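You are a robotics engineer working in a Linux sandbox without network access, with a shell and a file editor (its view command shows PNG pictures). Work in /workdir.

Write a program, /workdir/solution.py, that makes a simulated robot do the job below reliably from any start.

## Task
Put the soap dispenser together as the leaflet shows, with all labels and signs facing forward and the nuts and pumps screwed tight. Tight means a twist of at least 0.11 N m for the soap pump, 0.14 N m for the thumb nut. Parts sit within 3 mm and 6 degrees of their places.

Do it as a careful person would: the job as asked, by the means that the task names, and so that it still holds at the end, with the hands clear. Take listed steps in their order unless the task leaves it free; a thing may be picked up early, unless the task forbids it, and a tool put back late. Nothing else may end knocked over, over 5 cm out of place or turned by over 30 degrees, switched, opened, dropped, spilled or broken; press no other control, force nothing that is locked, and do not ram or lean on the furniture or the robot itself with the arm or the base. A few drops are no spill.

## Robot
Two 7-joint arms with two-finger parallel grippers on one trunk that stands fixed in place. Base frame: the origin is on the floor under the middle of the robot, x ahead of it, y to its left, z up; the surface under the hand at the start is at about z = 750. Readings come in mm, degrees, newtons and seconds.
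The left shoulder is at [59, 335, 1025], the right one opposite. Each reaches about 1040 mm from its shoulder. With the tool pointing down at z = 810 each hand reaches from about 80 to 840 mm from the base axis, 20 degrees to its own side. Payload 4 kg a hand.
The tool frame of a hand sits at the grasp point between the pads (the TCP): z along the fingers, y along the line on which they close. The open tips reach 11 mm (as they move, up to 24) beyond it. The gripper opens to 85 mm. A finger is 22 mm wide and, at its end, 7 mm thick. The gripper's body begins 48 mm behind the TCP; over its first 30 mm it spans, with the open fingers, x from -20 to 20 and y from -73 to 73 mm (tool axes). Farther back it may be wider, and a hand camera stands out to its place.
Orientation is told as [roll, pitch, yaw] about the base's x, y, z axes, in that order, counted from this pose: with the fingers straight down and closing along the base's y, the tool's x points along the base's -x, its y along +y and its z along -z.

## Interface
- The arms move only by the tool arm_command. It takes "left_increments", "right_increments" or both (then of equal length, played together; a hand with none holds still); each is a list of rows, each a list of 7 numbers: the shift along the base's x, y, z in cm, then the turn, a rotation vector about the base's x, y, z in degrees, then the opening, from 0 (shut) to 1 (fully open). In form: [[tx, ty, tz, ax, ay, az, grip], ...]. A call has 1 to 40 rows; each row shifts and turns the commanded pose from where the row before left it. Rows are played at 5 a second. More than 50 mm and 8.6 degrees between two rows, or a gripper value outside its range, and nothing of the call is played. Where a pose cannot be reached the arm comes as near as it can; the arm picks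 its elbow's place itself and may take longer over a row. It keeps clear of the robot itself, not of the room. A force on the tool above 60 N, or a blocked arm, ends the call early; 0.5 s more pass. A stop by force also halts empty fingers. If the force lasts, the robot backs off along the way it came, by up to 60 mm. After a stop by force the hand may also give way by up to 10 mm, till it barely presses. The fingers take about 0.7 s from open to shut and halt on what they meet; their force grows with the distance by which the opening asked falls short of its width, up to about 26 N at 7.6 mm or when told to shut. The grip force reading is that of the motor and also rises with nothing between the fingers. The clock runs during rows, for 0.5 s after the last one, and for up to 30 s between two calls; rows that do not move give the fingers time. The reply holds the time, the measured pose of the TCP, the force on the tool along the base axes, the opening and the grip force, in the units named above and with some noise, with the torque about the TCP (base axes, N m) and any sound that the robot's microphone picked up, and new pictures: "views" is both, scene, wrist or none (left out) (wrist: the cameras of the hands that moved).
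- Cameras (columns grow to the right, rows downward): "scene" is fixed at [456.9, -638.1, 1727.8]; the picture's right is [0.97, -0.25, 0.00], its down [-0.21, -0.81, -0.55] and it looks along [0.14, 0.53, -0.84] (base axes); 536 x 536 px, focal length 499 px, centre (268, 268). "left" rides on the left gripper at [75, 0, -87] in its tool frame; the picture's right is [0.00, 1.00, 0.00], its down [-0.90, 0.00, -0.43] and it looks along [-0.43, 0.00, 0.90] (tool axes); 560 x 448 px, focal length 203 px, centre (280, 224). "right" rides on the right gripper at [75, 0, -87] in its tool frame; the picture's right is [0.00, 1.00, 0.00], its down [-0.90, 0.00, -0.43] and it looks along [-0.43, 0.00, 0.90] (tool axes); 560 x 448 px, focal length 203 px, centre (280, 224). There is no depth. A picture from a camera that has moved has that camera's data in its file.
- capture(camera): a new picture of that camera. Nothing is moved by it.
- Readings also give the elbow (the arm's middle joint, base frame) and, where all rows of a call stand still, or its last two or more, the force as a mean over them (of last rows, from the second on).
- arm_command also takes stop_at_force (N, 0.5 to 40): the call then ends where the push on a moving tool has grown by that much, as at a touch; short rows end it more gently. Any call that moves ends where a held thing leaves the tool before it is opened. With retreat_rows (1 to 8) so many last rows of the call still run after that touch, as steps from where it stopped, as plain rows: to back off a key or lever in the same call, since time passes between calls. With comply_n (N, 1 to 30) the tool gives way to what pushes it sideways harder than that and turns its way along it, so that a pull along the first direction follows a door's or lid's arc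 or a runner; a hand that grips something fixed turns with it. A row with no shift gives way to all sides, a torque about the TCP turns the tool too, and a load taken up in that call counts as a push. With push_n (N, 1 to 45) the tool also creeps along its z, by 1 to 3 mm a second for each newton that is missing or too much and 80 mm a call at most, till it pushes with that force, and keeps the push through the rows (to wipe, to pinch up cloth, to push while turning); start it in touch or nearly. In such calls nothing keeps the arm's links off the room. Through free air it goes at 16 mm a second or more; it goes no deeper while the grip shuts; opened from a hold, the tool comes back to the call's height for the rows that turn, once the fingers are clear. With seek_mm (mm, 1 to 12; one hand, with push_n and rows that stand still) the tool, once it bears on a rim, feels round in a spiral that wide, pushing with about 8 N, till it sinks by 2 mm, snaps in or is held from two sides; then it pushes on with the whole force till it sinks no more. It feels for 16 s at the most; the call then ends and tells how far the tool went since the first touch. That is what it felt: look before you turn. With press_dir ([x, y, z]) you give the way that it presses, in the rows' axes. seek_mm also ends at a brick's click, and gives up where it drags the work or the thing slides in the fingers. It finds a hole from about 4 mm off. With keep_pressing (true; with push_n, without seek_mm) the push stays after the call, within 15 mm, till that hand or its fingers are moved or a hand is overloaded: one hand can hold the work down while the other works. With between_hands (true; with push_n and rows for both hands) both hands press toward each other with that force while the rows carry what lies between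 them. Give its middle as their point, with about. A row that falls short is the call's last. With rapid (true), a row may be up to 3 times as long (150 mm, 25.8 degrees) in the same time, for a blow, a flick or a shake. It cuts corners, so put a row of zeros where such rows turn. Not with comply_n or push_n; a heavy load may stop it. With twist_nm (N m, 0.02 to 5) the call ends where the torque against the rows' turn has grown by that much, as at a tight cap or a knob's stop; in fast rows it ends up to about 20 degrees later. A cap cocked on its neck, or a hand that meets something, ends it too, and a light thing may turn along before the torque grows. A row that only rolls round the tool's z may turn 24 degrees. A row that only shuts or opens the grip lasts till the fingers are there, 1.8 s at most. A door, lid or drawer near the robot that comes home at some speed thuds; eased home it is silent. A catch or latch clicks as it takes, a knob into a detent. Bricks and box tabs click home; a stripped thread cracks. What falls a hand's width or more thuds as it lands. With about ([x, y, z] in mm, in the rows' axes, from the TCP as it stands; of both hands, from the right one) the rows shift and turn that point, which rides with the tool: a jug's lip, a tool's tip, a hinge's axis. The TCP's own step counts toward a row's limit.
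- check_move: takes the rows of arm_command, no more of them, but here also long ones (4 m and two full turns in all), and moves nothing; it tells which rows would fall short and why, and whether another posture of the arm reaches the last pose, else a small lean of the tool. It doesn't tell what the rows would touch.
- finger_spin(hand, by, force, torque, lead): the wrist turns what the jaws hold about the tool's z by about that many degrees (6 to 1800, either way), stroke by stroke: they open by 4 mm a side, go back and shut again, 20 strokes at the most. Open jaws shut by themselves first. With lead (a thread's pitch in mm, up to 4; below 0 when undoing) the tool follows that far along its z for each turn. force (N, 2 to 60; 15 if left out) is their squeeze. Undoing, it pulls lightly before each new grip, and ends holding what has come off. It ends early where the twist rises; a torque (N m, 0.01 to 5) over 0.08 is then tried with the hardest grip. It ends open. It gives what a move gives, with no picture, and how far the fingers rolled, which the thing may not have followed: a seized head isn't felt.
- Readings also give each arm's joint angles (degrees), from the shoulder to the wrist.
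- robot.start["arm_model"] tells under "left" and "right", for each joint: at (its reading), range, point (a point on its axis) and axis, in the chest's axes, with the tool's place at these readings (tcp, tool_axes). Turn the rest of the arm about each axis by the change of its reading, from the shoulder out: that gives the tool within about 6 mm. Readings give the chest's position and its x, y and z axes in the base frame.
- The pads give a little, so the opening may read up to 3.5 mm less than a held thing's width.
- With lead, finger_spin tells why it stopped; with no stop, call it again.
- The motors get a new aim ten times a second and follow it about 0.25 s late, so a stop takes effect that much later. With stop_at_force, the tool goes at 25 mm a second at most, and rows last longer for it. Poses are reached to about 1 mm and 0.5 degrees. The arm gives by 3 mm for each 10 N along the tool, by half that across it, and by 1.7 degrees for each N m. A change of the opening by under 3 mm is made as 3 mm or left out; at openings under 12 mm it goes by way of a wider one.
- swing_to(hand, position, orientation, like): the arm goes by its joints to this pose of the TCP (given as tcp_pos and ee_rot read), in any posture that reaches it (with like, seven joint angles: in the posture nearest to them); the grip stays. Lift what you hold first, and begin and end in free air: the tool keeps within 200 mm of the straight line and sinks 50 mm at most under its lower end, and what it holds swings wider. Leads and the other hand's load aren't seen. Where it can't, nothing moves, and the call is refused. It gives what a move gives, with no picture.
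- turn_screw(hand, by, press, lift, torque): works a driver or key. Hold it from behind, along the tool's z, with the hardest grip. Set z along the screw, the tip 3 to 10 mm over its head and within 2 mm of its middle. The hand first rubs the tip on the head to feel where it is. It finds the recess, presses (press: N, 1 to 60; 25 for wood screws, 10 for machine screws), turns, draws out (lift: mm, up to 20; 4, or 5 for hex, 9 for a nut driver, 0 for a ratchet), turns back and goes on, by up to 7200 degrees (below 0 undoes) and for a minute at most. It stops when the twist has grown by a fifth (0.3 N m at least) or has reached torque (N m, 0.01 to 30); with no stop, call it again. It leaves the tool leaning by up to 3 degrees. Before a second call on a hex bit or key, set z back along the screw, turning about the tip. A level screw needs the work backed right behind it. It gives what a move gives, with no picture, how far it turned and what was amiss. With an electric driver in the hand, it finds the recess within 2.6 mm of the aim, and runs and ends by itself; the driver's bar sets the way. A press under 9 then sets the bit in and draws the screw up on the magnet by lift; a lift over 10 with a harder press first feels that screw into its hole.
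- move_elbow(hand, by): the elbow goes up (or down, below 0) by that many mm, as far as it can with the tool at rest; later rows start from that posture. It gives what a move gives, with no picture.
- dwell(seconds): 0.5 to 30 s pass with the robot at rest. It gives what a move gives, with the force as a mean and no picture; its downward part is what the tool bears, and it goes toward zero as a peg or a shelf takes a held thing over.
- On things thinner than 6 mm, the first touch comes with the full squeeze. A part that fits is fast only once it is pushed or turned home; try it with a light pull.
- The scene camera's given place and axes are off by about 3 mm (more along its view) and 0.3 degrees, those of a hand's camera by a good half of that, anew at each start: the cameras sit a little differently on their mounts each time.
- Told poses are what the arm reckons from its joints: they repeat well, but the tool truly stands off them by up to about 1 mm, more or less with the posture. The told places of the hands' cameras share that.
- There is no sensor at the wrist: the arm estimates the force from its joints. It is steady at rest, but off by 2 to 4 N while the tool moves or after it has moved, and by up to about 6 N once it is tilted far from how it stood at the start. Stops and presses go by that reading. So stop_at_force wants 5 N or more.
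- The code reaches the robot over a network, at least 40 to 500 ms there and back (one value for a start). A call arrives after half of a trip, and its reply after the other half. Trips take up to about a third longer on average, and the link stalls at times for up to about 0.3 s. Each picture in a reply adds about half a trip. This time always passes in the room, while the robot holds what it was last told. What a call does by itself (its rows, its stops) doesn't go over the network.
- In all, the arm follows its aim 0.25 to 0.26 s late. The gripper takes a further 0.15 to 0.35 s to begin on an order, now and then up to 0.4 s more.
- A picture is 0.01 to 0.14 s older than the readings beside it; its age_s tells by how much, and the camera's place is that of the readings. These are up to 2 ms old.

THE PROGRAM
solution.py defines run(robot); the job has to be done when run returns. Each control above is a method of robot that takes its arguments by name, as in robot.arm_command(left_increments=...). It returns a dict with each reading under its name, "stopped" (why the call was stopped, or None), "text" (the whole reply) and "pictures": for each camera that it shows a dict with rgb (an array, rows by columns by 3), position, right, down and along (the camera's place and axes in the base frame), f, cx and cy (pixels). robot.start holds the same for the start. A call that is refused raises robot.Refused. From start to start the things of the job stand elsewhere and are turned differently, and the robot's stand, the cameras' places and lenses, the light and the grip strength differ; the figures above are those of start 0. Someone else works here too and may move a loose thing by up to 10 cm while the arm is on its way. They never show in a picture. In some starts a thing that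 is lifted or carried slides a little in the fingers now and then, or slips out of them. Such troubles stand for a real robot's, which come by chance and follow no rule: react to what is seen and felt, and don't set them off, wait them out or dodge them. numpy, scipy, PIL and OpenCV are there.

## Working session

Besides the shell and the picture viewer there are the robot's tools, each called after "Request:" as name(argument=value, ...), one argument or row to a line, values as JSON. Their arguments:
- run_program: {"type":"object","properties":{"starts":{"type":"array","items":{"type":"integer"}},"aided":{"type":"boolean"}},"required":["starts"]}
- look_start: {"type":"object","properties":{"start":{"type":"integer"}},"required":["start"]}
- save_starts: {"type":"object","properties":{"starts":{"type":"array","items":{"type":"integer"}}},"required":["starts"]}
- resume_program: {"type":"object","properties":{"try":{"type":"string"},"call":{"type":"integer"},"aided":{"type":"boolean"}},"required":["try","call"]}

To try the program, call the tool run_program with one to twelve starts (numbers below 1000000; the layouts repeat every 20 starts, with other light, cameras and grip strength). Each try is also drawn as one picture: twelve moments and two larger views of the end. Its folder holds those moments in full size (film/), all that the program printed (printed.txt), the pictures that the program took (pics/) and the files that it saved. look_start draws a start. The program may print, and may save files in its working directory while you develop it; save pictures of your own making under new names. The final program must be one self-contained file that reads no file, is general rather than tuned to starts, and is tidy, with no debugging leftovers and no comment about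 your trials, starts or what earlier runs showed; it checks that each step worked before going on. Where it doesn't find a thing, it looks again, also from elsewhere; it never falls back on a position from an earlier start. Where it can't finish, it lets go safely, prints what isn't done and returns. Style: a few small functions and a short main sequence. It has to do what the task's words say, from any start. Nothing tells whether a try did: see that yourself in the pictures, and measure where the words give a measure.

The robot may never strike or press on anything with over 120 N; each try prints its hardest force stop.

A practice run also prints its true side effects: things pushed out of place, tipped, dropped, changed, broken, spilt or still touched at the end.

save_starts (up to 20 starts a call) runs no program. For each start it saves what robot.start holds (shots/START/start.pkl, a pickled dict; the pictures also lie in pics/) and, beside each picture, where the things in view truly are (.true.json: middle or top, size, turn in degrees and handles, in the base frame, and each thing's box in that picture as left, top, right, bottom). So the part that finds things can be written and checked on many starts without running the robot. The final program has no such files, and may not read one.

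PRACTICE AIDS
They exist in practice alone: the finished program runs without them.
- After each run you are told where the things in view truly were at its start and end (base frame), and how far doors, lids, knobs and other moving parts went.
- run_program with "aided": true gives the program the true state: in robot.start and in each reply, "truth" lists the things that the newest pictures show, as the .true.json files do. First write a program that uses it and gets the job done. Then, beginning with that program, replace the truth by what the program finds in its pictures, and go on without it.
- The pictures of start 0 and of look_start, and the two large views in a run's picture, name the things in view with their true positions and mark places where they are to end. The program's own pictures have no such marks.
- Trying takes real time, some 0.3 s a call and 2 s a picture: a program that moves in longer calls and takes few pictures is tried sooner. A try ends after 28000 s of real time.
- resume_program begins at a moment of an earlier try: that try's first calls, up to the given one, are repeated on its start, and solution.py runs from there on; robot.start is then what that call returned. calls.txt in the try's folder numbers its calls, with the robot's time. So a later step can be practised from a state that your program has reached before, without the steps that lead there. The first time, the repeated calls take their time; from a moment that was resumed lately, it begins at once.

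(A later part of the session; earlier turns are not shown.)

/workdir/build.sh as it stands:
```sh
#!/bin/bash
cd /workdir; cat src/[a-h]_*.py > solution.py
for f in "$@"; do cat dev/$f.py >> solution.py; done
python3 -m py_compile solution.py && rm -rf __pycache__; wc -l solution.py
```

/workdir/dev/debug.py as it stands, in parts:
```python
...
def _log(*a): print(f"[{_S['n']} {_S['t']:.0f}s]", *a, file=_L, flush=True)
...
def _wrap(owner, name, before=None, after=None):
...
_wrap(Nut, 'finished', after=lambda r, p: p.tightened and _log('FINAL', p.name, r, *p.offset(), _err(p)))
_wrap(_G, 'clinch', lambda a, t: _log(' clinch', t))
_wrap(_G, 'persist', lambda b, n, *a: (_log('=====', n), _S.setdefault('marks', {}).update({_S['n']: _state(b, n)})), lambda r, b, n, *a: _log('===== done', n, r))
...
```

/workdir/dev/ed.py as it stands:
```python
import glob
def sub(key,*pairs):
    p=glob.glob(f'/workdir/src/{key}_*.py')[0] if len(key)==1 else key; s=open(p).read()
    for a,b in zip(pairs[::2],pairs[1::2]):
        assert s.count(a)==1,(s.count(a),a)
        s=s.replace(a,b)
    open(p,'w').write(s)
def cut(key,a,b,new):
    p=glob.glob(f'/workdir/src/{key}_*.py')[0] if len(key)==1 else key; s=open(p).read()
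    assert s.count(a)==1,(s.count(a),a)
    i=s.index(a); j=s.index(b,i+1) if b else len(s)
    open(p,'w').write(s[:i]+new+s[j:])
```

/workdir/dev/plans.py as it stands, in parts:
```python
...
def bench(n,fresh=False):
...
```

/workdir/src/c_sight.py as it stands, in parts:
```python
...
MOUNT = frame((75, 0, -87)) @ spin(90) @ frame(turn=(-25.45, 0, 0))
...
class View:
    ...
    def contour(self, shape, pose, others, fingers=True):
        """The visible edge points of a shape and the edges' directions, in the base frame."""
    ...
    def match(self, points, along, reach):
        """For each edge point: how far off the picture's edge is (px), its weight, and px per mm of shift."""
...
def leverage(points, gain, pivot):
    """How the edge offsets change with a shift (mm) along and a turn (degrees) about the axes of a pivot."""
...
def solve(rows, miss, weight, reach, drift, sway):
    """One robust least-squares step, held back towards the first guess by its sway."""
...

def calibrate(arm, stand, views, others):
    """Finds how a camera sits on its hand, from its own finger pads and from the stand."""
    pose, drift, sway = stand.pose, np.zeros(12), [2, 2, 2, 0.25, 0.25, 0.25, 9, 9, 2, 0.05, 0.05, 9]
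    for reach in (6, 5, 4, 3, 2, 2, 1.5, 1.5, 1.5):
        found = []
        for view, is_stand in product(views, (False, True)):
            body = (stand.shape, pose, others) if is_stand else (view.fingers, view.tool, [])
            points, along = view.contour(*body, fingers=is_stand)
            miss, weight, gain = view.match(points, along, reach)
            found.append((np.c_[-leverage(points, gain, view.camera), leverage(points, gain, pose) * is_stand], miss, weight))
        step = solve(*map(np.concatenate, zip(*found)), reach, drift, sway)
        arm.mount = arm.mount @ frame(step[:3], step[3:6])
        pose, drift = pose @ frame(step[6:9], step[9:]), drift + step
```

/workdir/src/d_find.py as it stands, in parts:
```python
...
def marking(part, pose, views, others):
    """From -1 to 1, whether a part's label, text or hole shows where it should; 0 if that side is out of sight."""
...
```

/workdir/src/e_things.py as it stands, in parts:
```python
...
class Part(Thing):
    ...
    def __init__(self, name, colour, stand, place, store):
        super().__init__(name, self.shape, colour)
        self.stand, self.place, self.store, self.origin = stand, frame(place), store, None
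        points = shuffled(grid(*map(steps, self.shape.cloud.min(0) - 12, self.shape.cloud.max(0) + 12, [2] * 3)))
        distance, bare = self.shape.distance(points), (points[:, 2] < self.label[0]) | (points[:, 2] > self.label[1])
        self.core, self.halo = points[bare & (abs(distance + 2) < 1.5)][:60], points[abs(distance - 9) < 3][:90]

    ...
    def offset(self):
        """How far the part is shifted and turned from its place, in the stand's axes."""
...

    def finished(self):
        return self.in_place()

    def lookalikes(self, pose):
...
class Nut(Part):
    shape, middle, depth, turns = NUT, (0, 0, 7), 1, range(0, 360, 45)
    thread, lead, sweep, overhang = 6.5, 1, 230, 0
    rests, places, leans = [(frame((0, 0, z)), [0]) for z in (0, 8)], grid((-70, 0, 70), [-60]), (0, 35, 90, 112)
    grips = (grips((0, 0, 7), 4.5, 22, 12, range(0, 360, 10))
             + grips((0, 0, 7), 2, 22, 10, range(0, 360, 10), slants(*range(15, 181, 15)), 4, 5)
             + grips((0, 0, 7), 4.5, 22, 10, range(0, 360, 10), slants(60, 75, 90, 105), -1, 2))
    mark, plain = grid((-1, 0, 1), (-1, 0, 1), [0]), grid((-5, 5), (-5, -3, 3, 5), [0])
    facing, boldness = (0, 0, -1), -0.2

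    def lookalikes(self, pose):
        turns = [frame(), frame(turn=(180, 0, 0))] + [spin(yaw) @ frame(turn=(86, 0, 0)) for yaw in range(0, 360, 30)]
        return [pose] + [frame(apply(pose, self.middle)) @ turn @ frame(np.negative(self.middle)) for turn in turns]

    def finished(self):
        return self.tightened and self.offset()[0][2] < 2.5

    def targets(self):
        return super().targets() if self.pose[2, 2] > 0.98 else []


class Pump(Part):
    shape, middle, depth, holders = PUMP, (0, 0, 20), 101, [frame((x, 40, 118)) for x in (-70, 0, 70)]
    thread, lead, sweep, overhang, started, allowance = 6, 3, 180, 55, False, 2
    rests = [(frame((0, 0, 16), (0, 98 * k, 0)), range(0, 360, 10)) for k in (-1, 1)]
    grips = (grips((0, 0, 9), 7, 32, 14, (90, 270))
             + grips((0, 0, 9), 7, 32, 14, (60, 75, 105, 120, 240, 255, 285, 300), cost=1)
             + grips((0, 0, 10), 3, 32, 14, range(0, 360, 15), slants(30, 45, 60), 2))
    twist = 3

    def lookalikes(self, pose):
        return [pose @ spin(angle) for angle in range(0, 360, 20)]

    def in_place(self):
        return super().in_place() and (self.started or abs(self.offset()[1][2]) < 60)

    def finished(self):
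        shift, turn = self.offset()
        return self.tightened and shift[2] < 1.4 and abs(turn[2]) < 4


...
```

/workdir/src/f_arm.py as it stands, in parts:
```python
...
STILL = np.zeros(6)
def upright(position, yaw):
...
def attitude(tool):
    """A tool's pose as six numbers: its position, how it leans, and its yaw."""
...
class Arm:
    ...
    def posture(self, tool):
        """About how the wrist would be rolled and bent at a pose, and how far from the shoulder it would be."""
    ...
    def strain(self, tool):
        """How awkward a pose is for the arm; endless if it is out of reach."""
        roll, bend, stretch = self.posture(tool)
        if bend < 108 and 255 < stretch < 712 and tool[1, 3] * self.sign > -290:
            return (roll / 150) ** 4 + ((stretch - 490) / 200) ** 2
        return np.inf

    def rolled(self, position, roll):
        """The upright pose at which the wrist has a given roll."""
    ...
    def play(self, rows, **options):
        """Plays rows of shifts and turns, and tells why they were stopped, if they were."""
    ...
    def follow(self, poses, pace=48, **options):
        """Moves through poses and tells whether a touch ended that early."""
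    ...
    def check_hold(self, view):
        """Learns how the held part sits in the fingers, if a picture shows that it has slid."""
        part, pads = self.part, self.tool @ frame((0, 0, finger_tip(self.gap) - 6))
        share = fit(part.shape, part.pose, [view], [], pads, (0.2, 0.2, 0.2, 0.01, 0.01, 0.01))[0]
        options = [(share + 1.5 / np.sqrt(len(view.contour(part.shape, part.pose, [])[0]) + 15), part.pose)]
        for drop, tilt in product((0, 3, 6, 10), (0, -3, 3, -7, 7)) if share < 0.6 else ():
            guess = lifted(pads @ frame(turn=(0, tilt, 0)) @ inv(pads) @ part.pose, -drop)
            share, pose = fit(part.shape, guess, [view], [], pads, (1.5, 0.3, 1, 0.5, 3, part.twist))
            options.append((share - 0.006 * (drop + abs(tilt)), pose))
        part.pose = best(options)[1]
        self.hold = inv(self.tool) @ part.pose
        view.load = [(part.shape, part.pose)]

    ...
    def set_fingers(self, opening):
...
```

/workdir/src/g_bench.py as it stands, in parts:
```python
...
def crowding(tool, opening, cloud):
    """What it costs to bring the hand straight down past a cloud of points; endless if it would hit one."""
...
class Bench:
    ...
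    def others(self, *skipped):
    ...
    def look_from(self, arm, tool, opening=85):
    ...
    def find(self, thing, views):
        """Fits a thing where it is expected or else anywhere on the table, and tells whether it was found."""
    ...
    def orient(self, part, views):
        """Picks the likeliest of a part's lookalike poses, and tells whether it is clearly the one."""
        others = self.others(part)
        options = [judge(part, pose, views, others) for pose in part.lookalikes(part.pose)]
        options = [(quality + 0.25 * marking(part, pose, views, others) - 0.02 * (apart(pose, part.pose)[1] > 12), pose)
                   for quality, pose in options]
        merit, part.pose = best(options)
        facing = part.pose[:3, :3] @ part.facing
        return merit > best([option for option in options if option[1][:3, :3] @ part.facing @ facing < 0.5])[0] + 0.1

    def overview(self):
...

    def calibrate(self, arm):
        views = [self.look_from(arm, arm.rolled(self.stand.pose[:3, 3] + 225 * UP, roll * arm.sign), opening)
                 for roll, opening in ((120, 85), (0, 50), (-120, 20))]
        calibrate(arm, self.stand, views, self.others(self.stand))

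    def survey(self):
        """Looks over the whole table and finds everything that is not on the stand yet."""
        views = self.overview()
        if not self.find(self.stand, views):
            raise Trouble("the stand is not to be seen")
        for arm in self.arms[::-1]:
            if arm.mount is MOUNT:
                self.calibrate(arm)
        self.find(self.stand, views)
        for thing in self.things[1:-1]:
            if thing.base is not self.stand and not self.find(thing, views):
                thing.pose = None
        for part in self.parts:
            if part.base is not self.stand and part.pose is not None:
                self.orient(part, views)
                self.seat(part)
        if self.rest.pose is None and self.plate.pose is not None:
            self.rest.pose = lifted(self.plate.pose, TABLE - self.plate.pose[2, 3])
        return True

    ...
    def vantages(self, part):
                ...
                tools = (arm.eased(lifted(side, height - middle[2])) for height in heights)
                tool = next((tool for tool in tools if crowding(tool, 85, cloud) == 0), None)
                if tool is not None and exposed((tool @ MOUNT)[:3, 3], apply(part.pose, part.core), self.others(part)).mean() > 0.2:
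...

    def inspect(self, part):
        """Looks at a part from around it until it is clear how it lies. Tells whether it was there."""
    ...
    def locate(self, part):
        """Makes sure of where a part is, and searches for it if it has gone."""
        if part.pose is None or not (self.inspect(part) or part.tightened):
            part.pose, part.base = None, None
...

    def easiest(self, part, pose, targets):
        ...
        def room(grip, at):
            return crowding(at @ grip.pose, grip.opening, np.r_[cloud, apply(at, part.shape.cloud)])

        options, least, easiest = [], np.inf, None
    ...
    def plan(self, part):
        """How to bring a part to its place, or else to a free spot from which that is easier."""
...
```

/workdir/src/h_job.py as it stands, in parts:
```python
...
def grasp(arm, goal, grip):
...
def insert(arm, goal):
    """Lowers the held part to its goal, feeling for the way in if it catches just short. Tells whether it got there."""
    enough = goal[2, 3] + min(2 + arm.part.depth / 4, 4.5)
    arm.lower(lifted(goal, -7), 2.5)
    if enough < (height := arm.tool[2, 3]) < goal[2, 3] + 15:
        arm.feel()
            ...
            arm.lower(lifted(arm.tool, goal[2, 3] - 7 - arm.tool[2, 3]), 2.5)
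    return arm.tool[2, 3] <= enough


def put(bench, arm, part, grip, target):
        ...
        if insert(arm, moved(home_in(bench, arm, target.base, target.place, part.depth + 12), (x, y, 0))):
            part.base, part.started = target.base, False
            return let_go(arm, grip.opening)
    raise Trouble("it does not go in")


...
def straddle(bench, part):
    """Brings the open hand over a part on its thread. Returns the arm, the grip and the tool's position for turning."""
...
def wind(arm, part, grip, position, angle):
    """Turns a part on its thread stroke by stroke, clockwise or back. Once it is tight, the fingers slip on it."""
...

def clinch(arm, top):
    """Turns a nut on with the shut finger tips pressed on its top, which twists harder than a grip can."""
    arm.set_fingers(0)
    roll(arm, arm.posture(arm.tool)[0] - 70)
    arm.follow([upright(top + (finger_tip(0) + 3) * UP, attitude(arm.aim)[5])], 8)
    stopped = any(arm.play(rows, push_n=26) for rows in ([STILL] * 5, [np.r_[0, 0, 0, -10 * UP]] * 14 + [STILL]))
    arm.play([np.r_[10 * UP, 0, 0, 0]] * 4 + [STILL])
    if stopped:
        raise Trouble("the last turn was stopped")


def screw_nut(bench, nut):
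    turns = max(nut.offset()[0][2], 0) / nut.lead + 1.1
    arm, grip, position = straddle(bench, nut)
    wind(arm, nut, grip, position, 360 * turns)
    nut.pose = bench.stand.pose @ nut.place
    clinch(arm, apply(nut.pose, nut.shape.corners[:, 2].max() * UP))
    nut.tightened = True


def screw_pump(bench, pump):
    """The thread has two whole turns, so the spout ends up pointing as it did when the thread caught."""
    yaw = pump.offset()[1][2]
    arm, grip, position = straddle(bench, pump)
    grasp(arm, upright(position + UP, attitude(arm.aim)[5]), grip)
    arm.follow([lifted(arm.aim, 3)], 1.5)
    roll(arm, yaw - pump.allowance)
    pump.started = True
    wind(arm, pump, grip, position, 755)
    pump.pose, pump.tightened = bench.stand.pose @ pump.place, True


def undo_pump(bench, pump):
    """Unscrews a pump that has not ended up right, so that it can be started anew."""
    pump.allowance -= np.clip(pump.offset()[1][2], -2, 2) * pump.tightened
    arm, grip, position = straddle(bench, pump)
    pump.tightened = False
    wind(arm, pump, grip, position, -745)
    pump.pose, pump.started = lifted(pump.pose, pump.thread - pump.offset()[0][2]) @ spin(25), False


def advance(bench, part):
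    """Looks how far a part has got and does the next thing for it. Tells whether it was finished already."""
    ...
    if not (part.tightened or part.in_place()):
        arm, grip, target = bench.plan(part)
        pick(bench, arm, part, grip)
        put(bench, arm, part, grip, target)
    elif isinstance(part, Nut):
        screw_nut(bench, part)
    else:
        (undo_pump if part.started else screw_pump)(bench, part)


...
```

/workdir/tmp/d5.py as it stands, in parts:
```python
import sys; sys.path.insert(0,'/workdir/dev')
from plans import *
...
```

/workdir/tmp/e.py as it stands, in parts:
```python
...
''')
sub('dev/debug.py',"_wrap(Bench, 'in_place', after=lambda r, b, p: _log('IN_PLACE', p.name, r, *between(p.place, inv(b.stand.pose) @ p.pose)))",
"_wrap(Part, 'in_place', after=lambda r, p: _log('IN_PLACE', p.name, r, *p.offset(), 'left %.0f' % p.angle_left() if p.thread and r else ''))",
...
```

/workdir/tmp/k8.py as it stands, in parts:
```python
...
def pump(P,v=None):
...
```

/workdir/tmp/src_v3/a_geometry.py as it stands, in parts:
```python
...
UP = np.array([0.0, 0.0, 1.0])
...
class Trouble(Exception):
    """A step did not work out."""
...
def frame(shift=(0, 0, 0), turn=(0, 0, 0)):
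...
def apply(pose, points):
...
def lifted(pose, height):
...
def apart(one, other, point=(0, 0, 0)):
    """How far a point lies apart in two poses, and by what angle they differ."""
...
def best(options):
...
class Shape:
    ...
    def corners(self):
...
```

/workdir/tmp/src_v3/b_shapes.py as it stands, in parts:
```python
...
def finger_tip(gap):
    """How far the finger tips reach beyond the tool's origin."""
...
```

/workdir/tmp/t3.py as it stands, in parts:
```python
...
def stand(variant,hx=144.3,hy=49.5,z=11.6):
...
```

```bash
cd /workdir && cp -r src tmp/src_v4 && cat > tmp/ed1.py <<'E'
import sys; sys.path.insert(0,'/workdir/dev')
from ed import *
cut('c','def calibrate(',None,'''def calibrate(arm, things, views, others):
    """Finds how a camera sits on its hand, from things that lie flat on the table and at last from the finger pads too."""
    poses, sway = [thing.pose for thing in things], np.r_[2, 2, 2, 0.25, 0.25, 0.25, [9, 9, 0.3, 0.05, 0.05, 9] * len(things)]
    drift = np.zeros(len(sway))
    for reach in (6, 5, 4, 3, 2, 2, 1.5, 1.5, 1.5):
        found = []
        for view, k in product(views, range(len(things) + (reach < 4))):
            body = (things[k].shape, poses[k], others(things[k])) if k < len(things) else (view.fingers, view.tool, [], False)
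            points, along = view.contour(*body)
            if len(points) > 3:
                miss, weight, gain = view.match(points, along, reach)
                own = np.kron(np.arange(len(things)) == k, leverage(points, gain, body[1]))
                found.append((np.c_[-leverage(points, gain, view.camera), own], miss, weight))
        step = solve(*map(np.concatenate, zip(*found)), reach, drift, sway)
        arm.mount, *poses = (pose @ frame(*motion) for pose, motion in zip([arm.mount, *poses], step.reshape(-1, 2, 3)))
        drift += step
''')
cut('g','    def calibrate(self, arm):','        for part in self.parts:\n            if part.base is not self.stand and part.pose','''    def calibrate(self, arm, views):
        things = [thing for thing in self.things[:3] if self.find(thing, views)]
        close = [self.look_from(arm, arm.rolled(self.stand.pose[:3, 3] + 225 * UP, roll * arm.sign), opening)
                 for roll, opening in ((120, 85), (0, 50), (-120, 20))]
        calibrate(arm, things, close + [view for view in views if view.arm is arm], self.others)

    def survey(self):
        """Looks over the whole table and finds everything that is not on the stand yet."""
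        views = self.overview()
        if not self.find(self.stand, views):
            raise Trouble("the stand is not to be seen")
        for arm in self.arms[::-1]:
            if arm.mount is MOUNT:
                self.calibrate(arm, views)
        self.find(self.stand, views)
        for thing in self.things[1:-1]:
            if thing.base is not self.stand and not self.find(thing, views):
                thing.pose = None
''')
sub('g','''        options = [(quality + 0.25 * marking(part, pose, views, others) - 0.02 * (apart(pose, part.pose)[1] > 12), pose)
                   for quality, pose in options]''','''        options = [(quality + 0.25 * marking(part, pose, views, others) - 0.02 * (apart(pose, part.pose)[1] > 12), pose)
                   for quality, pose in options if quality > best(options)[0] - (0.12 if isinstance(part, Nut) else 1)]''',
'''                tool = next((tool for tool in tools if crowding(tool, 85, cloud) == 0), None)''',
'''                tool = next((tool for tool in tools if arm.posture(tool)[2] > 260 and crowding(tool, 85, cloud) == 0), None)''',
'''            return crowding(at @ grip.pose, grip.opening, np.r_[cloud, apply(at, part.shape.cloud)])
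''','''            failures = sum(np.allclose(at @ grip.pose, tool, atol=(0.4, 0.4, 0.4, 60)) for tool in part.tried)
            return crowding(at @ grip.pose, grip.opening, np.r_[cloud, apply(at, part.shape.cloud)]) + 2 * failures
''',
'''        if part.pose is None or not (self.inspect(part) or part.tightened):''','''        if part.pose is None or not (self.inspect(part) or part.tightened):''')
sub('f','''        """How awkward a pose is for the arm; endless if it is out of reach."""
        roll, bend, stretch = self.posture(tool)
        if bend < 108 and 255 < stretch < 712 and tool[1, 3] * self.sign > -290:
            return (roll / 150) ** 4 + ((stretch - 490) / 200) ** 2
''','''        """How awkward a pose and the way down to it are for the arm; endless if it is out of reach."""
        roll, bend, stretch = self.posture(tool)
        if bend < 108 and 255 < stretch < 712 and tool[1, 3] * self.sign > -290:
            roll = max(abs(roll), abs(self.posture(lifted(tool, 200))[0])) / 150
            return roll ** 4 + roll ** 12 / 2 + ((stretch - 490) / 200) ** 2
''','product((0, 3, 6, 10), (0','product((0, 3, 6, 10, 15), (0')
sub('e','''        self.stand, self.place, self.store, self.origin = stand, frame(place), store, None
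''','''        self.stand, self.place, self.store, self.origin, self.tried = stand, frame(place), store, None, []
''','''    def finished(self):
        return self.tightened and self.offset()[0][2] < 2.5
''','''    def finished(self):
        return self.tightened
''','for z in (0, 8)], grid','for z in (0, 9, 126)], grid','6, 3, 180, 55, False, 2','6, 3, 180, 55, False, 17')
sub('h','''    enough = goal[2, 3] + min(2 + arm.part.depth / 4, 4.5)
''','''    enough = goal[2, 3] + min(0.6 + arm.part.depth / 3, 3.5)
''','    return arm.tool[2, 3] <= enough\n','    return arm.tool[2, 3] < enough + 1\n',
'''            part.base, part.started = target.base, False
''','''            part.base, part.started, part.tried = target.base, False, []
''','''        arm, grip, target = bench.plan(part)
''','''        arm, grip, target = bench.plan(part)
        part.tried += [part.pose @ grip.pose, target.pose @ grip.pose]
''','        screw_nut(bench, part)\n','        return screw_nut(bench, part)\n')
cut('h','def clinch(','def advance(','''def clinch(arm, top):
    """Turns a nut on with the shut finger tips pressed on it, which twists harder than a grip. Returns how proud it stands."""
    arm.set_fingers(0)
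    roll(arm, arm.posture(arm.tool)[0] - 70)
    arm.follow([upright(top + (finger_tip(0) + 3) * UP, attitude(arm.aim)[5])], 8)
    stopped = any(arm.play(rows, push_n=26) for rows in ([STILL] * 5, [np.r_[0, 0, 0, -10 * UP]] * 14 + [STILL]))
    height = arm.tool[2, 3] - finger_tip(0) - top[2]
    arm.play([np.r_[10 * UP, 0, 0, 0]] * 4 + [STILL])
    if stopped:
        raise Trouble("the last turn was stopped")
    return height


def screw_nut(bench, nut):
    arm, grip, position = straddle(bench, nut)
    wind(arm, nut, grip, position, 360 * (nut.thread / nut.lead + 0.6))
    if not -1.5 < clinch(arm, apply(bench.stand.pose @ nut.place, nut.shape.corners[:, 2].max() * UP)) < 2.5:
        raise Trouble("it has not gone down its thread")
    nut.pose, nut.tightened = bench.stand.pose @ nut.place, True
    return True


def screw_pump(bench, pump):
    """The thread has two whole turns and a little more, so the spout is first turned back by that allowance."""
    yaw = pump.offset()[1][2]
    arm, grip, position = straddle(bench, pump)
    grasp(arm, upright(position + UP, attitude(arm.aim)[5]), grip)
    arm.follow([lifted(arm.aim, 3)], 1.5)
    roll(arm, yaw - pump.allowance)
    pump.started = True
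    wind(arm, pump, grip, position, 760)
    pump.pose, pump.tightened = bench.stand.pose @ pump.place, True


def undo_pump(bench, pump):
    """Unscrews a pump that has not ended up right, so that it can be started anew."""
    yaw = pump.offset()[1][2]
    arm, grip, position = straddle(bench, pump)
    pump.allowance -= np.clip(yaw / 2, -7, 7) * pump.tightened
    pump.tightened = False
    wind(arm, pump, grip, position, yaw - 1080)
    pump.pose, pump.started = bench.stand.pose @ lifted(pump.place, pump.thread), False


''')
sub('dev/debug.py',"_wrap(_G, 'clinch', lambda a, t: _log(' clinch', t))","_wrap(_G, 'clinch', lambda a, t: _log(' clinch', t), lambda r, *a: _log('FINAL nut %.1f' % r))")
E
python3 tmp/ed1.py && ./build.sh debug && python3 -c "
import numpy as np
print(np.allclose(np.eye(4),np.eye(4)+.1,atol=(0.4,0.4,0.4,60)), np.__version__)"; cat tmp/d5.py
```

```text
1332 solution.py
True 2.3.5
import sys; sys.path.insert(0,'/workdir/dev')
from plans import *
for n in map(int,sys.argv[1:]):
    b=bench(n); first=[len(list(b.vantages(p))) for p in b.parts if p.pose is not None]; out=[]
    for p in b.parts:
        p.pose=b.stand.pose@p.place; out.append(len(list(b.vantages(p))))
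    print(n,P(b.stand.pose),''.join(map(str,first)),''.join(map(str,out)),flush=True)
    chain(bench(n),n,8)
```

View /workdir/runs/041_start6/film.png

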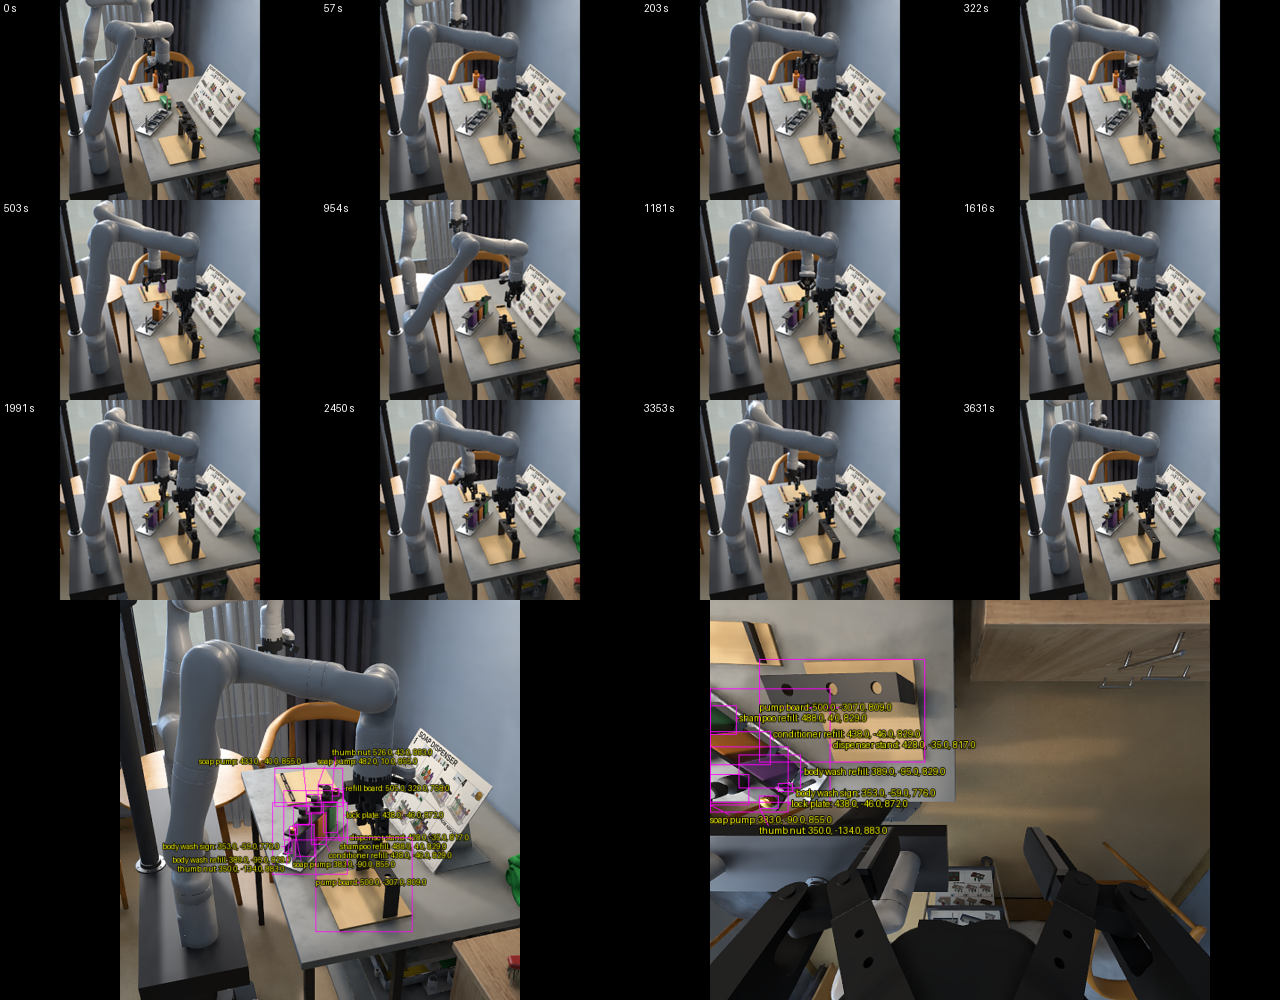

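```bash
cd /workdir && grep -h "find .* sign" runs/041_start6/debug.txt | tail -9 | cut -c1-150; (OMP_NUM_THREADS=1 python3 tmp/d5.py $(seq 20 29) > tmp/o1 2>&1 & OMP_NUM_THREADS=1 python3 tmp/d5.py $(seq 30 39) > tmp/o2 2>&1; wait); cat tmp/o1 tmp/o2 | cut -c1-200
```

```text
[1409 3446s]   find body wash sign 3 v True q 0.84/0.84 n1 429.9,391.8,758.0 y-89.9 t0.0 ERR [-0.1 -0.2 -0. ] y0 T0 0.2s
[1412 3456s]   find body wash sign 4 v True q 0.90/0.90 n1 429.9,391.9,758.0 y-89.9 t0.0 ERR [-0.1 -0.1 -0. ] y0 T0 0.2s
[1416 3468s]   find body wash sign 5 v True q 0.90/0.90 n1 430.0,391.9,758.0 y-90.0 t0.0 ERR [ 0.  -0.1 -0. ] y0 T0 0.3s
[1440 3524s]   find body wash sign 2 v True q 0.77/0.77 n1 430.2,248.9,758.0 y-90.0 t0.0 ERR [-0.8  0.9 -0. ] y-0 T0 0.2s
[1442 3529s]   find body wash sign 3 v True q 0.76/0.76 n1 430.3,248.6,758.0 y-90.0 t0.0 ERR [-0.7  0.6 -0. ] y-0 T0 0.2s
[1445 3539s]   find body wash sign 4 v True q 0.79/0.79 n1 430.3,248.4,758.0 y-90.0 t0.0 ERR [-0.7  0.4 -0. ] y-0 T0 0.2s
[1449 3551s]   find body wash sign 5 v True q 0.84/0.84 n1 430.3,248.0,757.9 y-90.0 t0.0 ERR [-0.7  0.  -0.1] y-0 T0 0.3s
[1477 3615s]   find body wash sign 2 v True q 0.88/0.88 n1 351.2,-59.7,762.0 y-134.8 t0.0 ERR [-1.8 -0.7 -0. ] y0 T0 0.2s
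[1480 3624s]   find body wash sign 3 v True q 0.89/0.89 n1 351.2,-59.6,762.0 y-134.8 t0.0 ERR [-1.8 -0.6 -0. ] y0 T0 0.2s
20 540.3,-48.5,750.0 y-130.8 t0.0 888877888888 888888888556
20 left thumb nut right grip 5.5 room 1.5 1.5 strain 0.7 0.1 -> stand lean [-22.9  -19.38] [ 20.9  -21.52] -125.0,16.0,132.5 y-135.0 t0.0 1.6s
20 right thumb nut right grip 2.8 room 3.5 1.5 strain 1.1 1.0 -> pump board lean [9.05 3.51] [ 28.69 -27.88] 72.8,-62.8,14.3 y-134.3 t35.0 0.7s
21 471.3,-116.2,750.0 y92.2 t0.0 888887888888 888888888666
21 right thumb nut right grip 4.8 room 1.5 1.5 strain 0.4 0.2 -> stand lean [12.97  7.54] [-12.7   -7.98] 125.0,16.0,132.5 y90.0 t0.0 1.6s
22 405.8,-10.6,750.0 y-102.4 t0.0 888886888888 888888888566
22 body wash refill left grip 5.8 room 0.5 0.5 strain 0.9 1.7 -> refill board lean [ 0.47 14.99] [-75.   -0.3] -75.0,50.0,8.0 y90.0 t0.0 0.8s
22 right thumb nut right grip 5.5 room 1.5 1.5 strain 0.7 0.0 -> stand lean [10.73 28.01] [-29.28  -6.54] 125.0,16.0,132.5 y-135.0 t0.0 2.6s
22 shampoo sign left grip 0.0 room 3.5 3.5 strain 0.6 4.3 -> refill board lean [0. 0.] [0. 0.] 0.0,-75.0,8.0 y180.0 t0.0 0.2s
23 375.8,-68.2,750.0 y-123.2 t0.0 888888888788 888888888555
24 429.8,54.9,750.0 y-112.3 t0.0 888877888888 888888888555
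24 shampoo refill right grip 10.5 room 6.5 1.5 strain 1.2 0.3 -> stand lean [14.1  12.63] [-28.47 -69.39] -70.0,16.0,12.0 y0.0 t0.0 0.3s
24 shampoo sign left grip 0.0 room 3.5 3.5 strain 0.3 6.0 -> refill board lean [0. 0.] [ 0. -0.] 0.0,-75.0,8.0 y180.0 t0.0 0.2s
24 conditioner sign left grip 0.0 room 1.5 1.5 strain 0.3 3.5 -> refill board lean [0. 0.] [ 0. -0.] 72.0,-75.0,8.0 y180.0 t0.0 0.4s
25 448.8,-37.8,750.0 y-81.0 t0.0 888887888868 888888888655
25 right thumb nut left grip 7.0 room 6.5 1.5 strain 1.2 0.9 -> stand lean [ 11.09 -58.97] [ 19.52 -56.74] 125.0,16.0,132.5 y90.0 t0.0 2.2s
26 425.8,-33.8,750.0 y-134.9 t0.0 888888888888 888888888556
26 shampoo refill right grip 8.2 room 6.5 1.5 strain 1.4 1.6 -> refill board lean [0. 0.] [  0.1 -90. ] 75.0,50.0,8.0 y180.0 t0.0 1.2s
26 right thumb nut right grip 7.8 room 31.5 1.5 strain 0.2 0.4 -> pump board lean [-8.93  2.86] [-39.21 -10.81] 66.0,-60.0,14.3 y89.6 t35.0 0.4s
26 shampoo sign left grip 0.0 room 3.5 3.5 strain 0.3 4.2 -> refill board lean [0. 0.] [-0. -0.] 0.0,-75.0,8.0 y180.0 t0.0 0.2s
27 406.8,-61.6,750.0 y95.5 t0.0 888888888888 888888888666
28 453.0,-28.5,750.0 y99.6 t0.0 888888888888 888888888666
29 488.2,-112.9,750.0 y61.2 t0.0 888888888788 888888888666
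30 386.9,-97.4,750.0 y-88.6 t0.0 888868888888 888888888675
30 left thumb nut left grip 6.2 room 3.5 1.5 strain 0.7 0.9 -> stand lean [-44.34   7.66] [-44.5    6.71] -125.0,16.0,132.5 y90.0 t0.0 2.2s
30 right thumb nut right grip 2.8 room 3.5 1.5 strain 1.2 0.0 -> pump board lean [14.96  1.03] [40.    0.02] 74.0,-60.0,14.3 y-90.0 t35.0 1.0s
31 329.3,-74.5,750.0 y-138.2 t0.0 888887888788 888888888666
31 left thumb nut right grip 4.8 room 1.5 1.5 strain 0.9 0.1 -> stand lean [-0.02 15.  ] [-11.18 -10.  ] -125.0,16.0,132.5 y-90.0 t0.0 1.3s
31 right thumb nut right grip 5.5 room 3.5 1.5 strain 0.9 0.1 -> stand lean [-23.24 -18.98] [-17.98  24.02] 125.0,16.0,132.5 y45.0 t0.0 1.9s
32 361.5,-35.0,750.0 y90.8 t0.0 888888888888 888888888666
32 shampoo refill right grip 10.5 room 1.5 1.5 strain 0.0 0.0 -> refill board lean [15.    0.22] [75.  -0.2] 75.0,50.0,8.0 y90.0 t0.0 1.3s
32 right thumb nut right grip 7.8 room 6.5 1.5 strain 2.2 0.4 -> pump board lean [-10.    14.92] [ 38.   -14.71] 74.0,-60.0,14.3 y-90.0 t35.0 0.8s
33 556.9,-23.3,750.0 y-88.4 t0.0 888878888878 888888888555
33 left thumb nut right grip 4.8 room 1.5 1.5 strain 1.0 1.2 -> stand lean [ 5.18 14.08] [13.42  6.71] -125.0,16.0,132.5 y45.0 t0.0 1.8s
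33 shampoo sign left grip 1.2 room 31.5 3.5 strain 0.1 3.6 -> refill board lean [-0.58 23.99] [  0.01 -24.  ] 0.0,-75.0,8.0 y180.0 t0.0 0.2s
33 body wash sign left grip 1.5 room 1.5 6.5 strain 6.5 0.3 -> stand lean [  0.19 -30.  ] [  0.81 -29.99] 70.0,-35.0,12.0 y0.0 t0.0 0.1s
34 493.1,-58.2,750.0 y-51.4 t0.0 888888888788 888888888555
35 387.9,-95.7,750.0 y105.1 t0.0 888887888888 888888888666
35 right thumb nut right grip 5.5 room 1.5 1.5 strain 0.1 0.0 -> stand lean [29.49 -5.49] [-19.24 -23.02] 125.0,16.0,132.5 y135.0 t0.0 1.4s
36 527.1,-120.3,750.0 y-78.0 t0.0 888886888888 888888888555
36 body wash refill left grip 3.5 room 1.5 3.5 strain 0.4 0.3 -> stand lean [-29.95  -1.66] [-29.34  -6.26] 70.0,16.0,12.0 y0.0 t0.0 0.5s
36 right thumb nut right grip 4.8 room 6.5 1.5 strain 0.9 0.2 -> stand lean [-0.03 15.  ] [-14.67  -3.13] 125.0,16.0,132.5 y180.0 t0.0 1.8s
37 333.1,-16.9,750.0 y-60.6 t0.0 888888888888 888888888655
37 shampoo sign left grip 0.0 room 3.5 3.5 strain 4.6 1.1 -> refill board lean [0. 0.] [ 0. -0.] 0.0,-75.0,8.0 y180.0 t0.0 0.2s
37 body wash sign left grip 0.0 room 1.5 1.5 strain 1.0 2.7 -> refill board lean [0. 0.] [ 0. -0.] 72.0,-75.0,8.0 y180.0 t0.0 0.7s
38 439.9,35.5,750.0 y-117.6 t0.0 888887888878 888888888556
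38 right thumb nut right grip 4.8 room 1.5 1.5 strain 0.4 0.0 -> stand lean [ 7.08 13.22] [ 3.27 14.64] 125.0,16.0,132.5 y135.0 t0.0 2.3s
38 shampoo sign left grip 0.0 room 3.5 3.5 strain 0.3 6.1 -> refill board lean [0. 0.] [-0. -0.] 0.0,-75.0,8.0 y180.0 t0.0 0.2s
39 469.0,-5.3,750.0 y-87.8 t0.0 888875888888 888888888555
39 left thumb nut right grip 5.5 room 1.5 1.5 strain 0.2 0.4 -> stand lean [-25.86 -15.21] [ -6.66 -29.25] -125.0,16.0,132.5 y135.0 t0.0 2.4s
39 right thumb nut right grip 5.5 room 1.5 1.5 strain 0.8 0.1 -> stand lean [14.84 26.07] [28.66  8.86] 125.0,16.0,132.5 y45.0 t0.0 1.9s
39 shampoo sign left grip 0.0 room 3.5 3.5 strain 0.3 4.2 -> refill board lean [0. 0.] [ 0. -0.] 0.0,-75.0,8.0 y180.0 t0.0 0.2s
```

Request:
run_program(
  starts=[13,20,41,43,47,48],
  aided=true,
)

```text
start 13: the program ran to its end; ended at 3395 s after 1244 calls; force stops 0; side effects: none; picture: runs/042_start13/film.png
truly, at the start (base frame, mm): dispenser stand middle [558.0, -24.0, 817.0], turned -88.0 degrees; shampoo refill middle [542.0, 256.0, 825.0], turned -1.0 degrees; shampoo sign middle [480.0, 320.0, 772.0], turned -90.0 degrees; conditioner refill middle [595.0, 398.0, 825.0], turned -95.0 degrees; conditioner sign middle [480.0, 248.0, 772.0], turned -90.0 degrees; body wash refill middle [615.0, 320.0, 825.0], turned -87.0 degrees; body wash sign middle [480.0, 392.0, 772.0], turned -90.0 degrees; lock plate middle [702.0, -47.0, 774.0], turned -81.0 degrees; soap pump middle [609.0, -268.0, 842.0], turned -99.0 degrees; soap pump middle [597.0, -337.0, 842.0], turned -99.0 degrees; soap pump middle [586.0, -407.0, 842.0], turned -99.0 degrees; thumb nut middle [664.0, -348.0, 765.0], turned 45.0 degrees; thumb nut middle [488.0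, -216.0, 765.0], turned 167.0 degrees; refill board middle [555.0, 320.0, 758.0], turned -90.0 degrees; pump board middle [566.0, -332.0, 809.0], turned -99.0 degrees
truly, at the end (base frame, mm): dispenser stand middle [558.0, -23.0, 817.0], turned -89.0 degrees; shampoo refill middle [572.0, 48.0, 829.0], turned -90.0 degrees; shampoo sign middle [520.0, 46.0, 776.0], turned -89.0 degrees; conditioner refill middle [573.0, -22.0, 829.0], turned -90.0 degrees; conditioner sign middle [522.0, -23.0, 776.0], turned -89.0 degrees; body wash refill middle [575.0, -93.0, 829.0], turned -90.0 degrees; body wash sign middle [523.0, -93.0, 776.0], turned -89.0 degrees; lock plate middle [573.0, -22.0, 872.0], turned -89.0 degrees; soap pump middle [564.0, 47.0, 855.0], turned -90.0 degrees; soap pump middle [565.0, -22.0, 855.0], turned -90.0 degrees; soap pump middle [567.0, -92.0, 855.0], turned -93.0 degrees; thumb nut middle [575.0, -147.0, 883.0], turned 170.0 degrees; thumb nut middle [571.0, 103.0, 883.0], turned -158.0 degrees; pump board middle [566.0, -332.0, 809.0], turned -99.0 degrees; refill board middle [555.0, 320.0, 758.0], turned -90.0 degrees
body wash refill: it slipped out of the fingers
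The dispenser is complete.

start 20: the program ran to its end; ended at 2940 s after 1098 calls; force stops 0; side effects: none; picture: runs/042_start20/film.png
truly, at the start (base frame, mm): dispenser stand middle [540.0, -50.0, 817.0], turned -131.0 degrees; shampoo refill middle [605.0, 151.0, 825.0], turned -177.0 degrees; shampoo sign middle [530.0, 220.0, 772.0], turned -90.0 degrees; conditioner refill middle [645.0, 298.0, 825.0], turned -95.0 degrees; conditioner sign middle [530.0, 148.0, 772.0], turned -90.0 degrees; body wash refill middle [665.0, 220.0, 825.0], turned -87.0 degrees; body wash sign middle [530.0, 292.0, 772.0], turned -90.0 degrees; lock plate middle [720.0, -95.0, 774.0], turned -90.0 degrees; soap pump middle [640.0, -319.0, 842.0], turned -90.0 degrees; soap pump middle [640.0, -389.0, 842.0], turned -90.0 degrees; soap pump middle [639.0, -459.0, 842.0], turned -90.0 degrees; thumb nut middle [700.0, -515.0, 761.0], turned 26.0 degrees; thumb nut middle [575.0, -324.0, 765.0], turned 157.0 degrees; refill board middle [605.0, 220.0, 758.0], turned -90.0 degrees
truly, at the end (base frame, mm): dispenser stand middle [540.0, -50.0, 817.0], turned -131.0 degrees; shampoo refill middle [597.0, -7.0, 829.0], turned -132.0 degrees; shampoo sign middle [559.0, 27.0, 776.0], turned -131.0 degrees; conditioner refill middle [551.0, -60.0, 829.0], turned -132.0 degrees; conditioner sign middle [512.0, -26.0, 776.0], turned -131.0 degrees; body wash refill middle [505.0, -113.0, 829.0], turned -132.0 degrees; body wash sign middle [467.0, -80.0, 776.0], turned -132.0 degrees; lock plate middle [551.0, -61.0, 872.0], turned -131.0 degrees; soap pump middle [591.0, -2.0, 855.0], turned -128.0 degrees; soap pump middle [545.0, -55.0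, 855.0], turned -132.0 degrees; soap pump middle [499.0, -108.0, 855.0], turned -128.0 degrees; thumb nut middle [469.0, -154.0, 883.0], turned 154.0 degrees; pump board middle [608.0, -389.0, 809.0], turned -90.0 degrees
right thumb nut: the right thumb nut has been moved
The dispenser is complete.

start 41: the program ran to its end; ended at 2102 s after 825 calls; force stops 0; side effects: none; picture: runs/042_start41/film.png
truly, at the start (base frame, mm): dispenser stand middle [470.0, -117.0, 817.0], turned 92.0 degrees; shampoo refill middle [533.0, 130.0, 825.0], turned -83.0 degrees; shampoo sign middle [427.0, 207.0, 772.0], turned -89.0 degrees; conditioner refill middle [541.0, 287.0, 825.0], turned -94.0 degrees; conditioner sign middle [428.0, 135.0, 772.0], turned -89.0 degrees; body wash refill middle [562.0, 209.0, 825.0], turned -86.0 degrees; body wash sign middle [426.0, 279.0, 772.0], turned -89.0 degrees; lock plate middle [600.0, -83.0, 774.0], turned -83.0 degrees; soap pump middle [543.0, -345.0, 842.0], turned -99.0 degrees; soap pump middle [533.0, -414.0, 842.0], turned -99.0 degrees; soap pump middle [522.0, -483.0, 842.0], turned -99.0 degrees; thumb nut middle [417.0, -482.0, 765.0], turned 130.0 degrees; refill board middle [502.0, 208.0, 758.0], turned -89.0 degrees; pump board middle [501.0, -409.0, 809.0], turned -99.0 degrees; plate rest middle [600.0, -83.0, 760.0], turned -83.0 degrees
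truly, at the end (base frame, mm): dispenser stand middle [470.0, -116.0, 817.0], turned 92.0 degrees; shampoo refill middle [457.0, -186.0, 829.0], turned 90.0 degrees; shampoo sign middle [508.0, -185.0, 776.0], turned 92.0 degrees; conditioner refill middle [455.0, -116.0, 829.0], turned 90.0 degrees; conditioner sign middle [507.0, -114.0, 776.0], turned 92.0 degrees; body wash refill middle [453.0, -46.0, 829.0], turned 90.0 degrees; body wash sign middle [505.0, -44.0, 776.0], turned 92.0 degrees; lock plate middle [454.0, -117.0, 872.0], turned -88.0 degrees; soap pump middle [461.0, -46.0, 855.0], turned 91.0 degrees; soap pump middle [465.0, -186.0, 855.0], turned 90.0 degrees; soap pump middle [463.0, -116.0, 855.0], turned 92.0 degrees; thumb nut middle [452.0, 9.0, 883.0], turned -127.0 degrees; thumb nut middle [458.0, -241.0, 883.0], turned -150.0 degrees; pump board middle [501.0, -409.0, 809.0], turned -99.0 degrees
left thumb nut: the left thumb nut is not where it was
The dispenser is complete.

start 43: the program ran to its end; ended at 2298 s after 918 calls; force stops 0; side effects: none; picture: runs/042_start43/film.png
truly, at the start (base frame, mm): dispenser stand middle [377.0, -69.0, 817.0], turned -123.0 degrees; shampoo refill middle [435.0, 199.0, 825.0], turned 74.0 degrees; shampoo sign middle [380.0, 220.0, 772.0], turned -90.0 degrees; conditioner refill middle [495.0, 298.0, 825.0], turned -95.0 degrees; conditioner sign middle [380.0, 148.0, 772.0], turned -90.0 degrees; body wash refill middle [515.0, 220.0, 825.0], turned -87.0 degrees; body wash sign middle [380.0, 292.0, 772.0], turned -90.0 degrees; lock plate middle [565.0, -89.0, 774.0], turned -87.0 degrees; soap pump middle [508.0, -306.0, 842.0], turned -96.0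 degrees; soap pump middle [501.0, -375.0, 842.0], turned -96.0 degrees; soap pump middle [495.0, -445.0, 842.0], turned -96.0 degrees; thumb nut middle [369.0, -470.0, 765.0], turned -142.0 degrees; thumb nut middle [346.0, -393.0, 757.0], turned -119.0 degrees; pump board middle [470.0, -372.0, 809.0], turned -96.0 degrees; refill board middle [455.0, 220.0, 758.0], turned -90.0 degrees; plate rest middle [565.0, -89.0, 760.0], turned -87.0 degrees
truly, at the end (base frame, mm): dispenser stand middle [377.0, -69.0, 817.0], turned -123.0 degrees; shampoo refill middle [428.0, -19.0, 829.0], turned -125.0 degrees; shampoo sign middle [385.0, 10.0, 776.0], turned -123.0 degrees; conditioner refill middle [389.0, -77.0, 829.0], turned -125.0 degrees; conditioner sign middle [347.0, -48.0, 776.0], turned -123.0 degrees; body wash refill middle [351.0, -136.0, 829.0], turned -125.0 degrees; body wash sign middle [308.0, -107.0, 776.0], turned -123.0 degrees; lock plate middle [390.0, -77.0, 872.0], turned -123.0 degrees; soap pump middle [383.0, -73.0, 855.0], turned -120.0 degrees; soap pump middle [344.0, -131.0, 855.0], turned -122.0 degrees; thumb nut middle [321.0, -182.0, 883.0], turned -98.0 degrees; thumb nut middle [458.0, 27.0, 883.0], turned -76.0 degrees; pump board middle [470.0, -372.0, 809.0], turned -96.0 degrees
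conditioner refill: it slipped out of the fingers
lock plate: it slipped out of the fingers
The dispenser is complete.

start 47: the program ran to its end; ended at 2333 s after 853 calls; force stops 0; side effects: none; picture: runs/042_start47/film.png
truly, at the start (base frame, mm): dispenser stand middle [406.0, -62.0, 817.0], turned 96.0 degrees; shampoo refill middle [471.0, 170.0, 825.0], turned -169.0 degrees; shampoo sign middle [330.0, 270.0, 772.0], turned -90.0 degrees; conditioner refill middle [445.0, 348.0, 825.0], turned -95.0 degrees; conditioner sign middle [330.0, 198.0, 772.0], turned -90.0 degrees; body wash refill middle [465.0, 270.0, 825.0], turned -87.0 degrees; body wash sign middle [330.0, 342.0, 772.0], turned -90.0 degrees; lock plate middle [520.0, -45.0, 774.0], turned -90.0 degrees; soap pump middle [469.0, -295.0, 842.0], turned -80.0 degrees; soap pump middle [482.0, -364.0, 842.0], turned -80.0 degrees; soap pump middle [494.0, -432.0, 842.0], turned -80.0 degrees; thumb nut middle [404.0, -360.0, 765.0], turned 137.0 degrees; thumb nut middle [414.0, -470.0, 765.0], turned 156.0 degrees; pump board middle [450.0, -369.0, 809.0], turned -80.0 degrees; refill board middle [405.0, 270.0, 758.0], turned -90.0 degrees; plate rest middle [520.0, -45.0, 760.0], turned -90.0 degrees
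truly, at the end (base frame, mm): dispenser stand middle [407.0, -60.0, 817.0], turned 95.0 degrees; shampoo refill middle [398.0, -131.0, 829.0], turned 93.0 degrees; shampoo sign middle [449.0, -127.0, 776.0], turned 95.0 degrees; conditioner refill middle [392.0, -61.0, 829.0], turned 93.0 degrees; conditioner sign middle [443.0, -57.0, 776.0], turned 95.0 degrees; body wash refill middle [386.0, 8.0, 829.0], turned 93.0 degrees; body wash sign middle [437.0, 13.0, 776.0], turned 94.0 degrees; lock plate middle [392.0, -62.0, 872.0], turned -86.0 degrees; soap pump middle [405.0, -130.0, 855.0], turned 96.0 degrees; soap pump middle [394.0, 9.0, 855.0], turned 97.0 degrees; soap pump middle [400.0, -61.0, 855.0], turned 96.0 degrees; thumb nut middle [402.0, -186.0, 883.0], turned -103.0 degrees; thumb nut middle [382.0, 63.0, 883.0], turned 117.0 degrees; pump board middle [450.0, -369.0, 809.0], turned -80.0 degrees; refill board middle [405.0, 270.0, 758.0], turned -90.0 degrees
right thumb nut: the right thumb nut is not where it was
The dispenser is complete.

start 48: the program ran to its end; ended at 2229 s after 853 calls; force stops 0; side effects: none; picture: runs/042_start48/film.png
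truly, at the start (base frame, mm): dispenser stand middle [452.0, -29.0, 817.0], turned 100.0 degrees; shampoo refill middle [585.0, 193.0, 825.0], turned 130.0 degrees; shampoo sign middle [430.0, 270.0, 772.0], turned -90.0 degrees; conditioner refill middle [545.0, 348.0, 825.0], turned -95.0 degrees; conditioner sign middle [430.0, 198.0, 772.0], turned -90.0 degrees; body wash refill middle [565.0, 270.0, 825.0], turned -87.0 degrees; body wash sign middle [430.0, 342.0, 772.0], turned -90.0 degrees; lock plate middle [605.0, -13.0, 774.0], turned -77.0 degrees; soap pump middle [565.0, -296.0, 842.0], turned -103.0 degrees; soap pump middle [549.0, -364.0, 842.0], turned -103.0 degrees; soap pump middle [533.0, -432.0, 842.0], turned -103.0 degrees; thumb nut middle [446.0, -294.0, 765.0], turned -6.0 degrees; thumb nut middle [410.0, -421.0, 765.0], turned 3.0 degrees; pump board middle [518.0, -356.0, 809.0], turned -103.0 degrees; plate rest middle [605.0, -13.0, 760.0], turned -77.0 degrees; refill board middle [505.0, 270.0, 758.0], turned -90.0 degrees
truly, at the end (base frame, mm): dispenser stand middle [452.0, -28.0, 817.0], turned 99.0 degrees; shampoo refill middle [449.0, -99.0, 829.0], turned 98.0 degrees; shampoo sign middle [499.0, -91.0, 776.0], turned 99.0 degrees; conditioner refill middle [438.0, -30.0, 829.0], turned 98.0 degrees; conditioner sign middle [487.0, -22.0, 776.0], turned 99.0 degrees; body wash refill middle [427.0, 39.0, 829.0], turned 98.0 degrees; body wash sign middle [477.0, 47.0, 776.0], turned 99.0 degrees; lock plate middle [437.0, -30.0, 872.0], turned -81.0 degrees; soap pump middle [445.0, -29.0, 855.0], turned 98.0 degrees; soap pump middle [434.0, 40.0, 855.0], turned 100.0 degrees; soap pump middle [456.0, -98.0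, 855.0], turned 99.0 degrees; thumb nut middle [418.0, 93.0, 883.0], turned 35.0 degrees; thumb nut middle [457.0, -154.0, 883.0], turned 43.0 degrees; pump board middle [518.0, -356.0, 809.0], turned -103.0 degrees; refill board middle [505.0, 270.0, 758.0], turned -90.0 degrees
The dispenser is complete.
```

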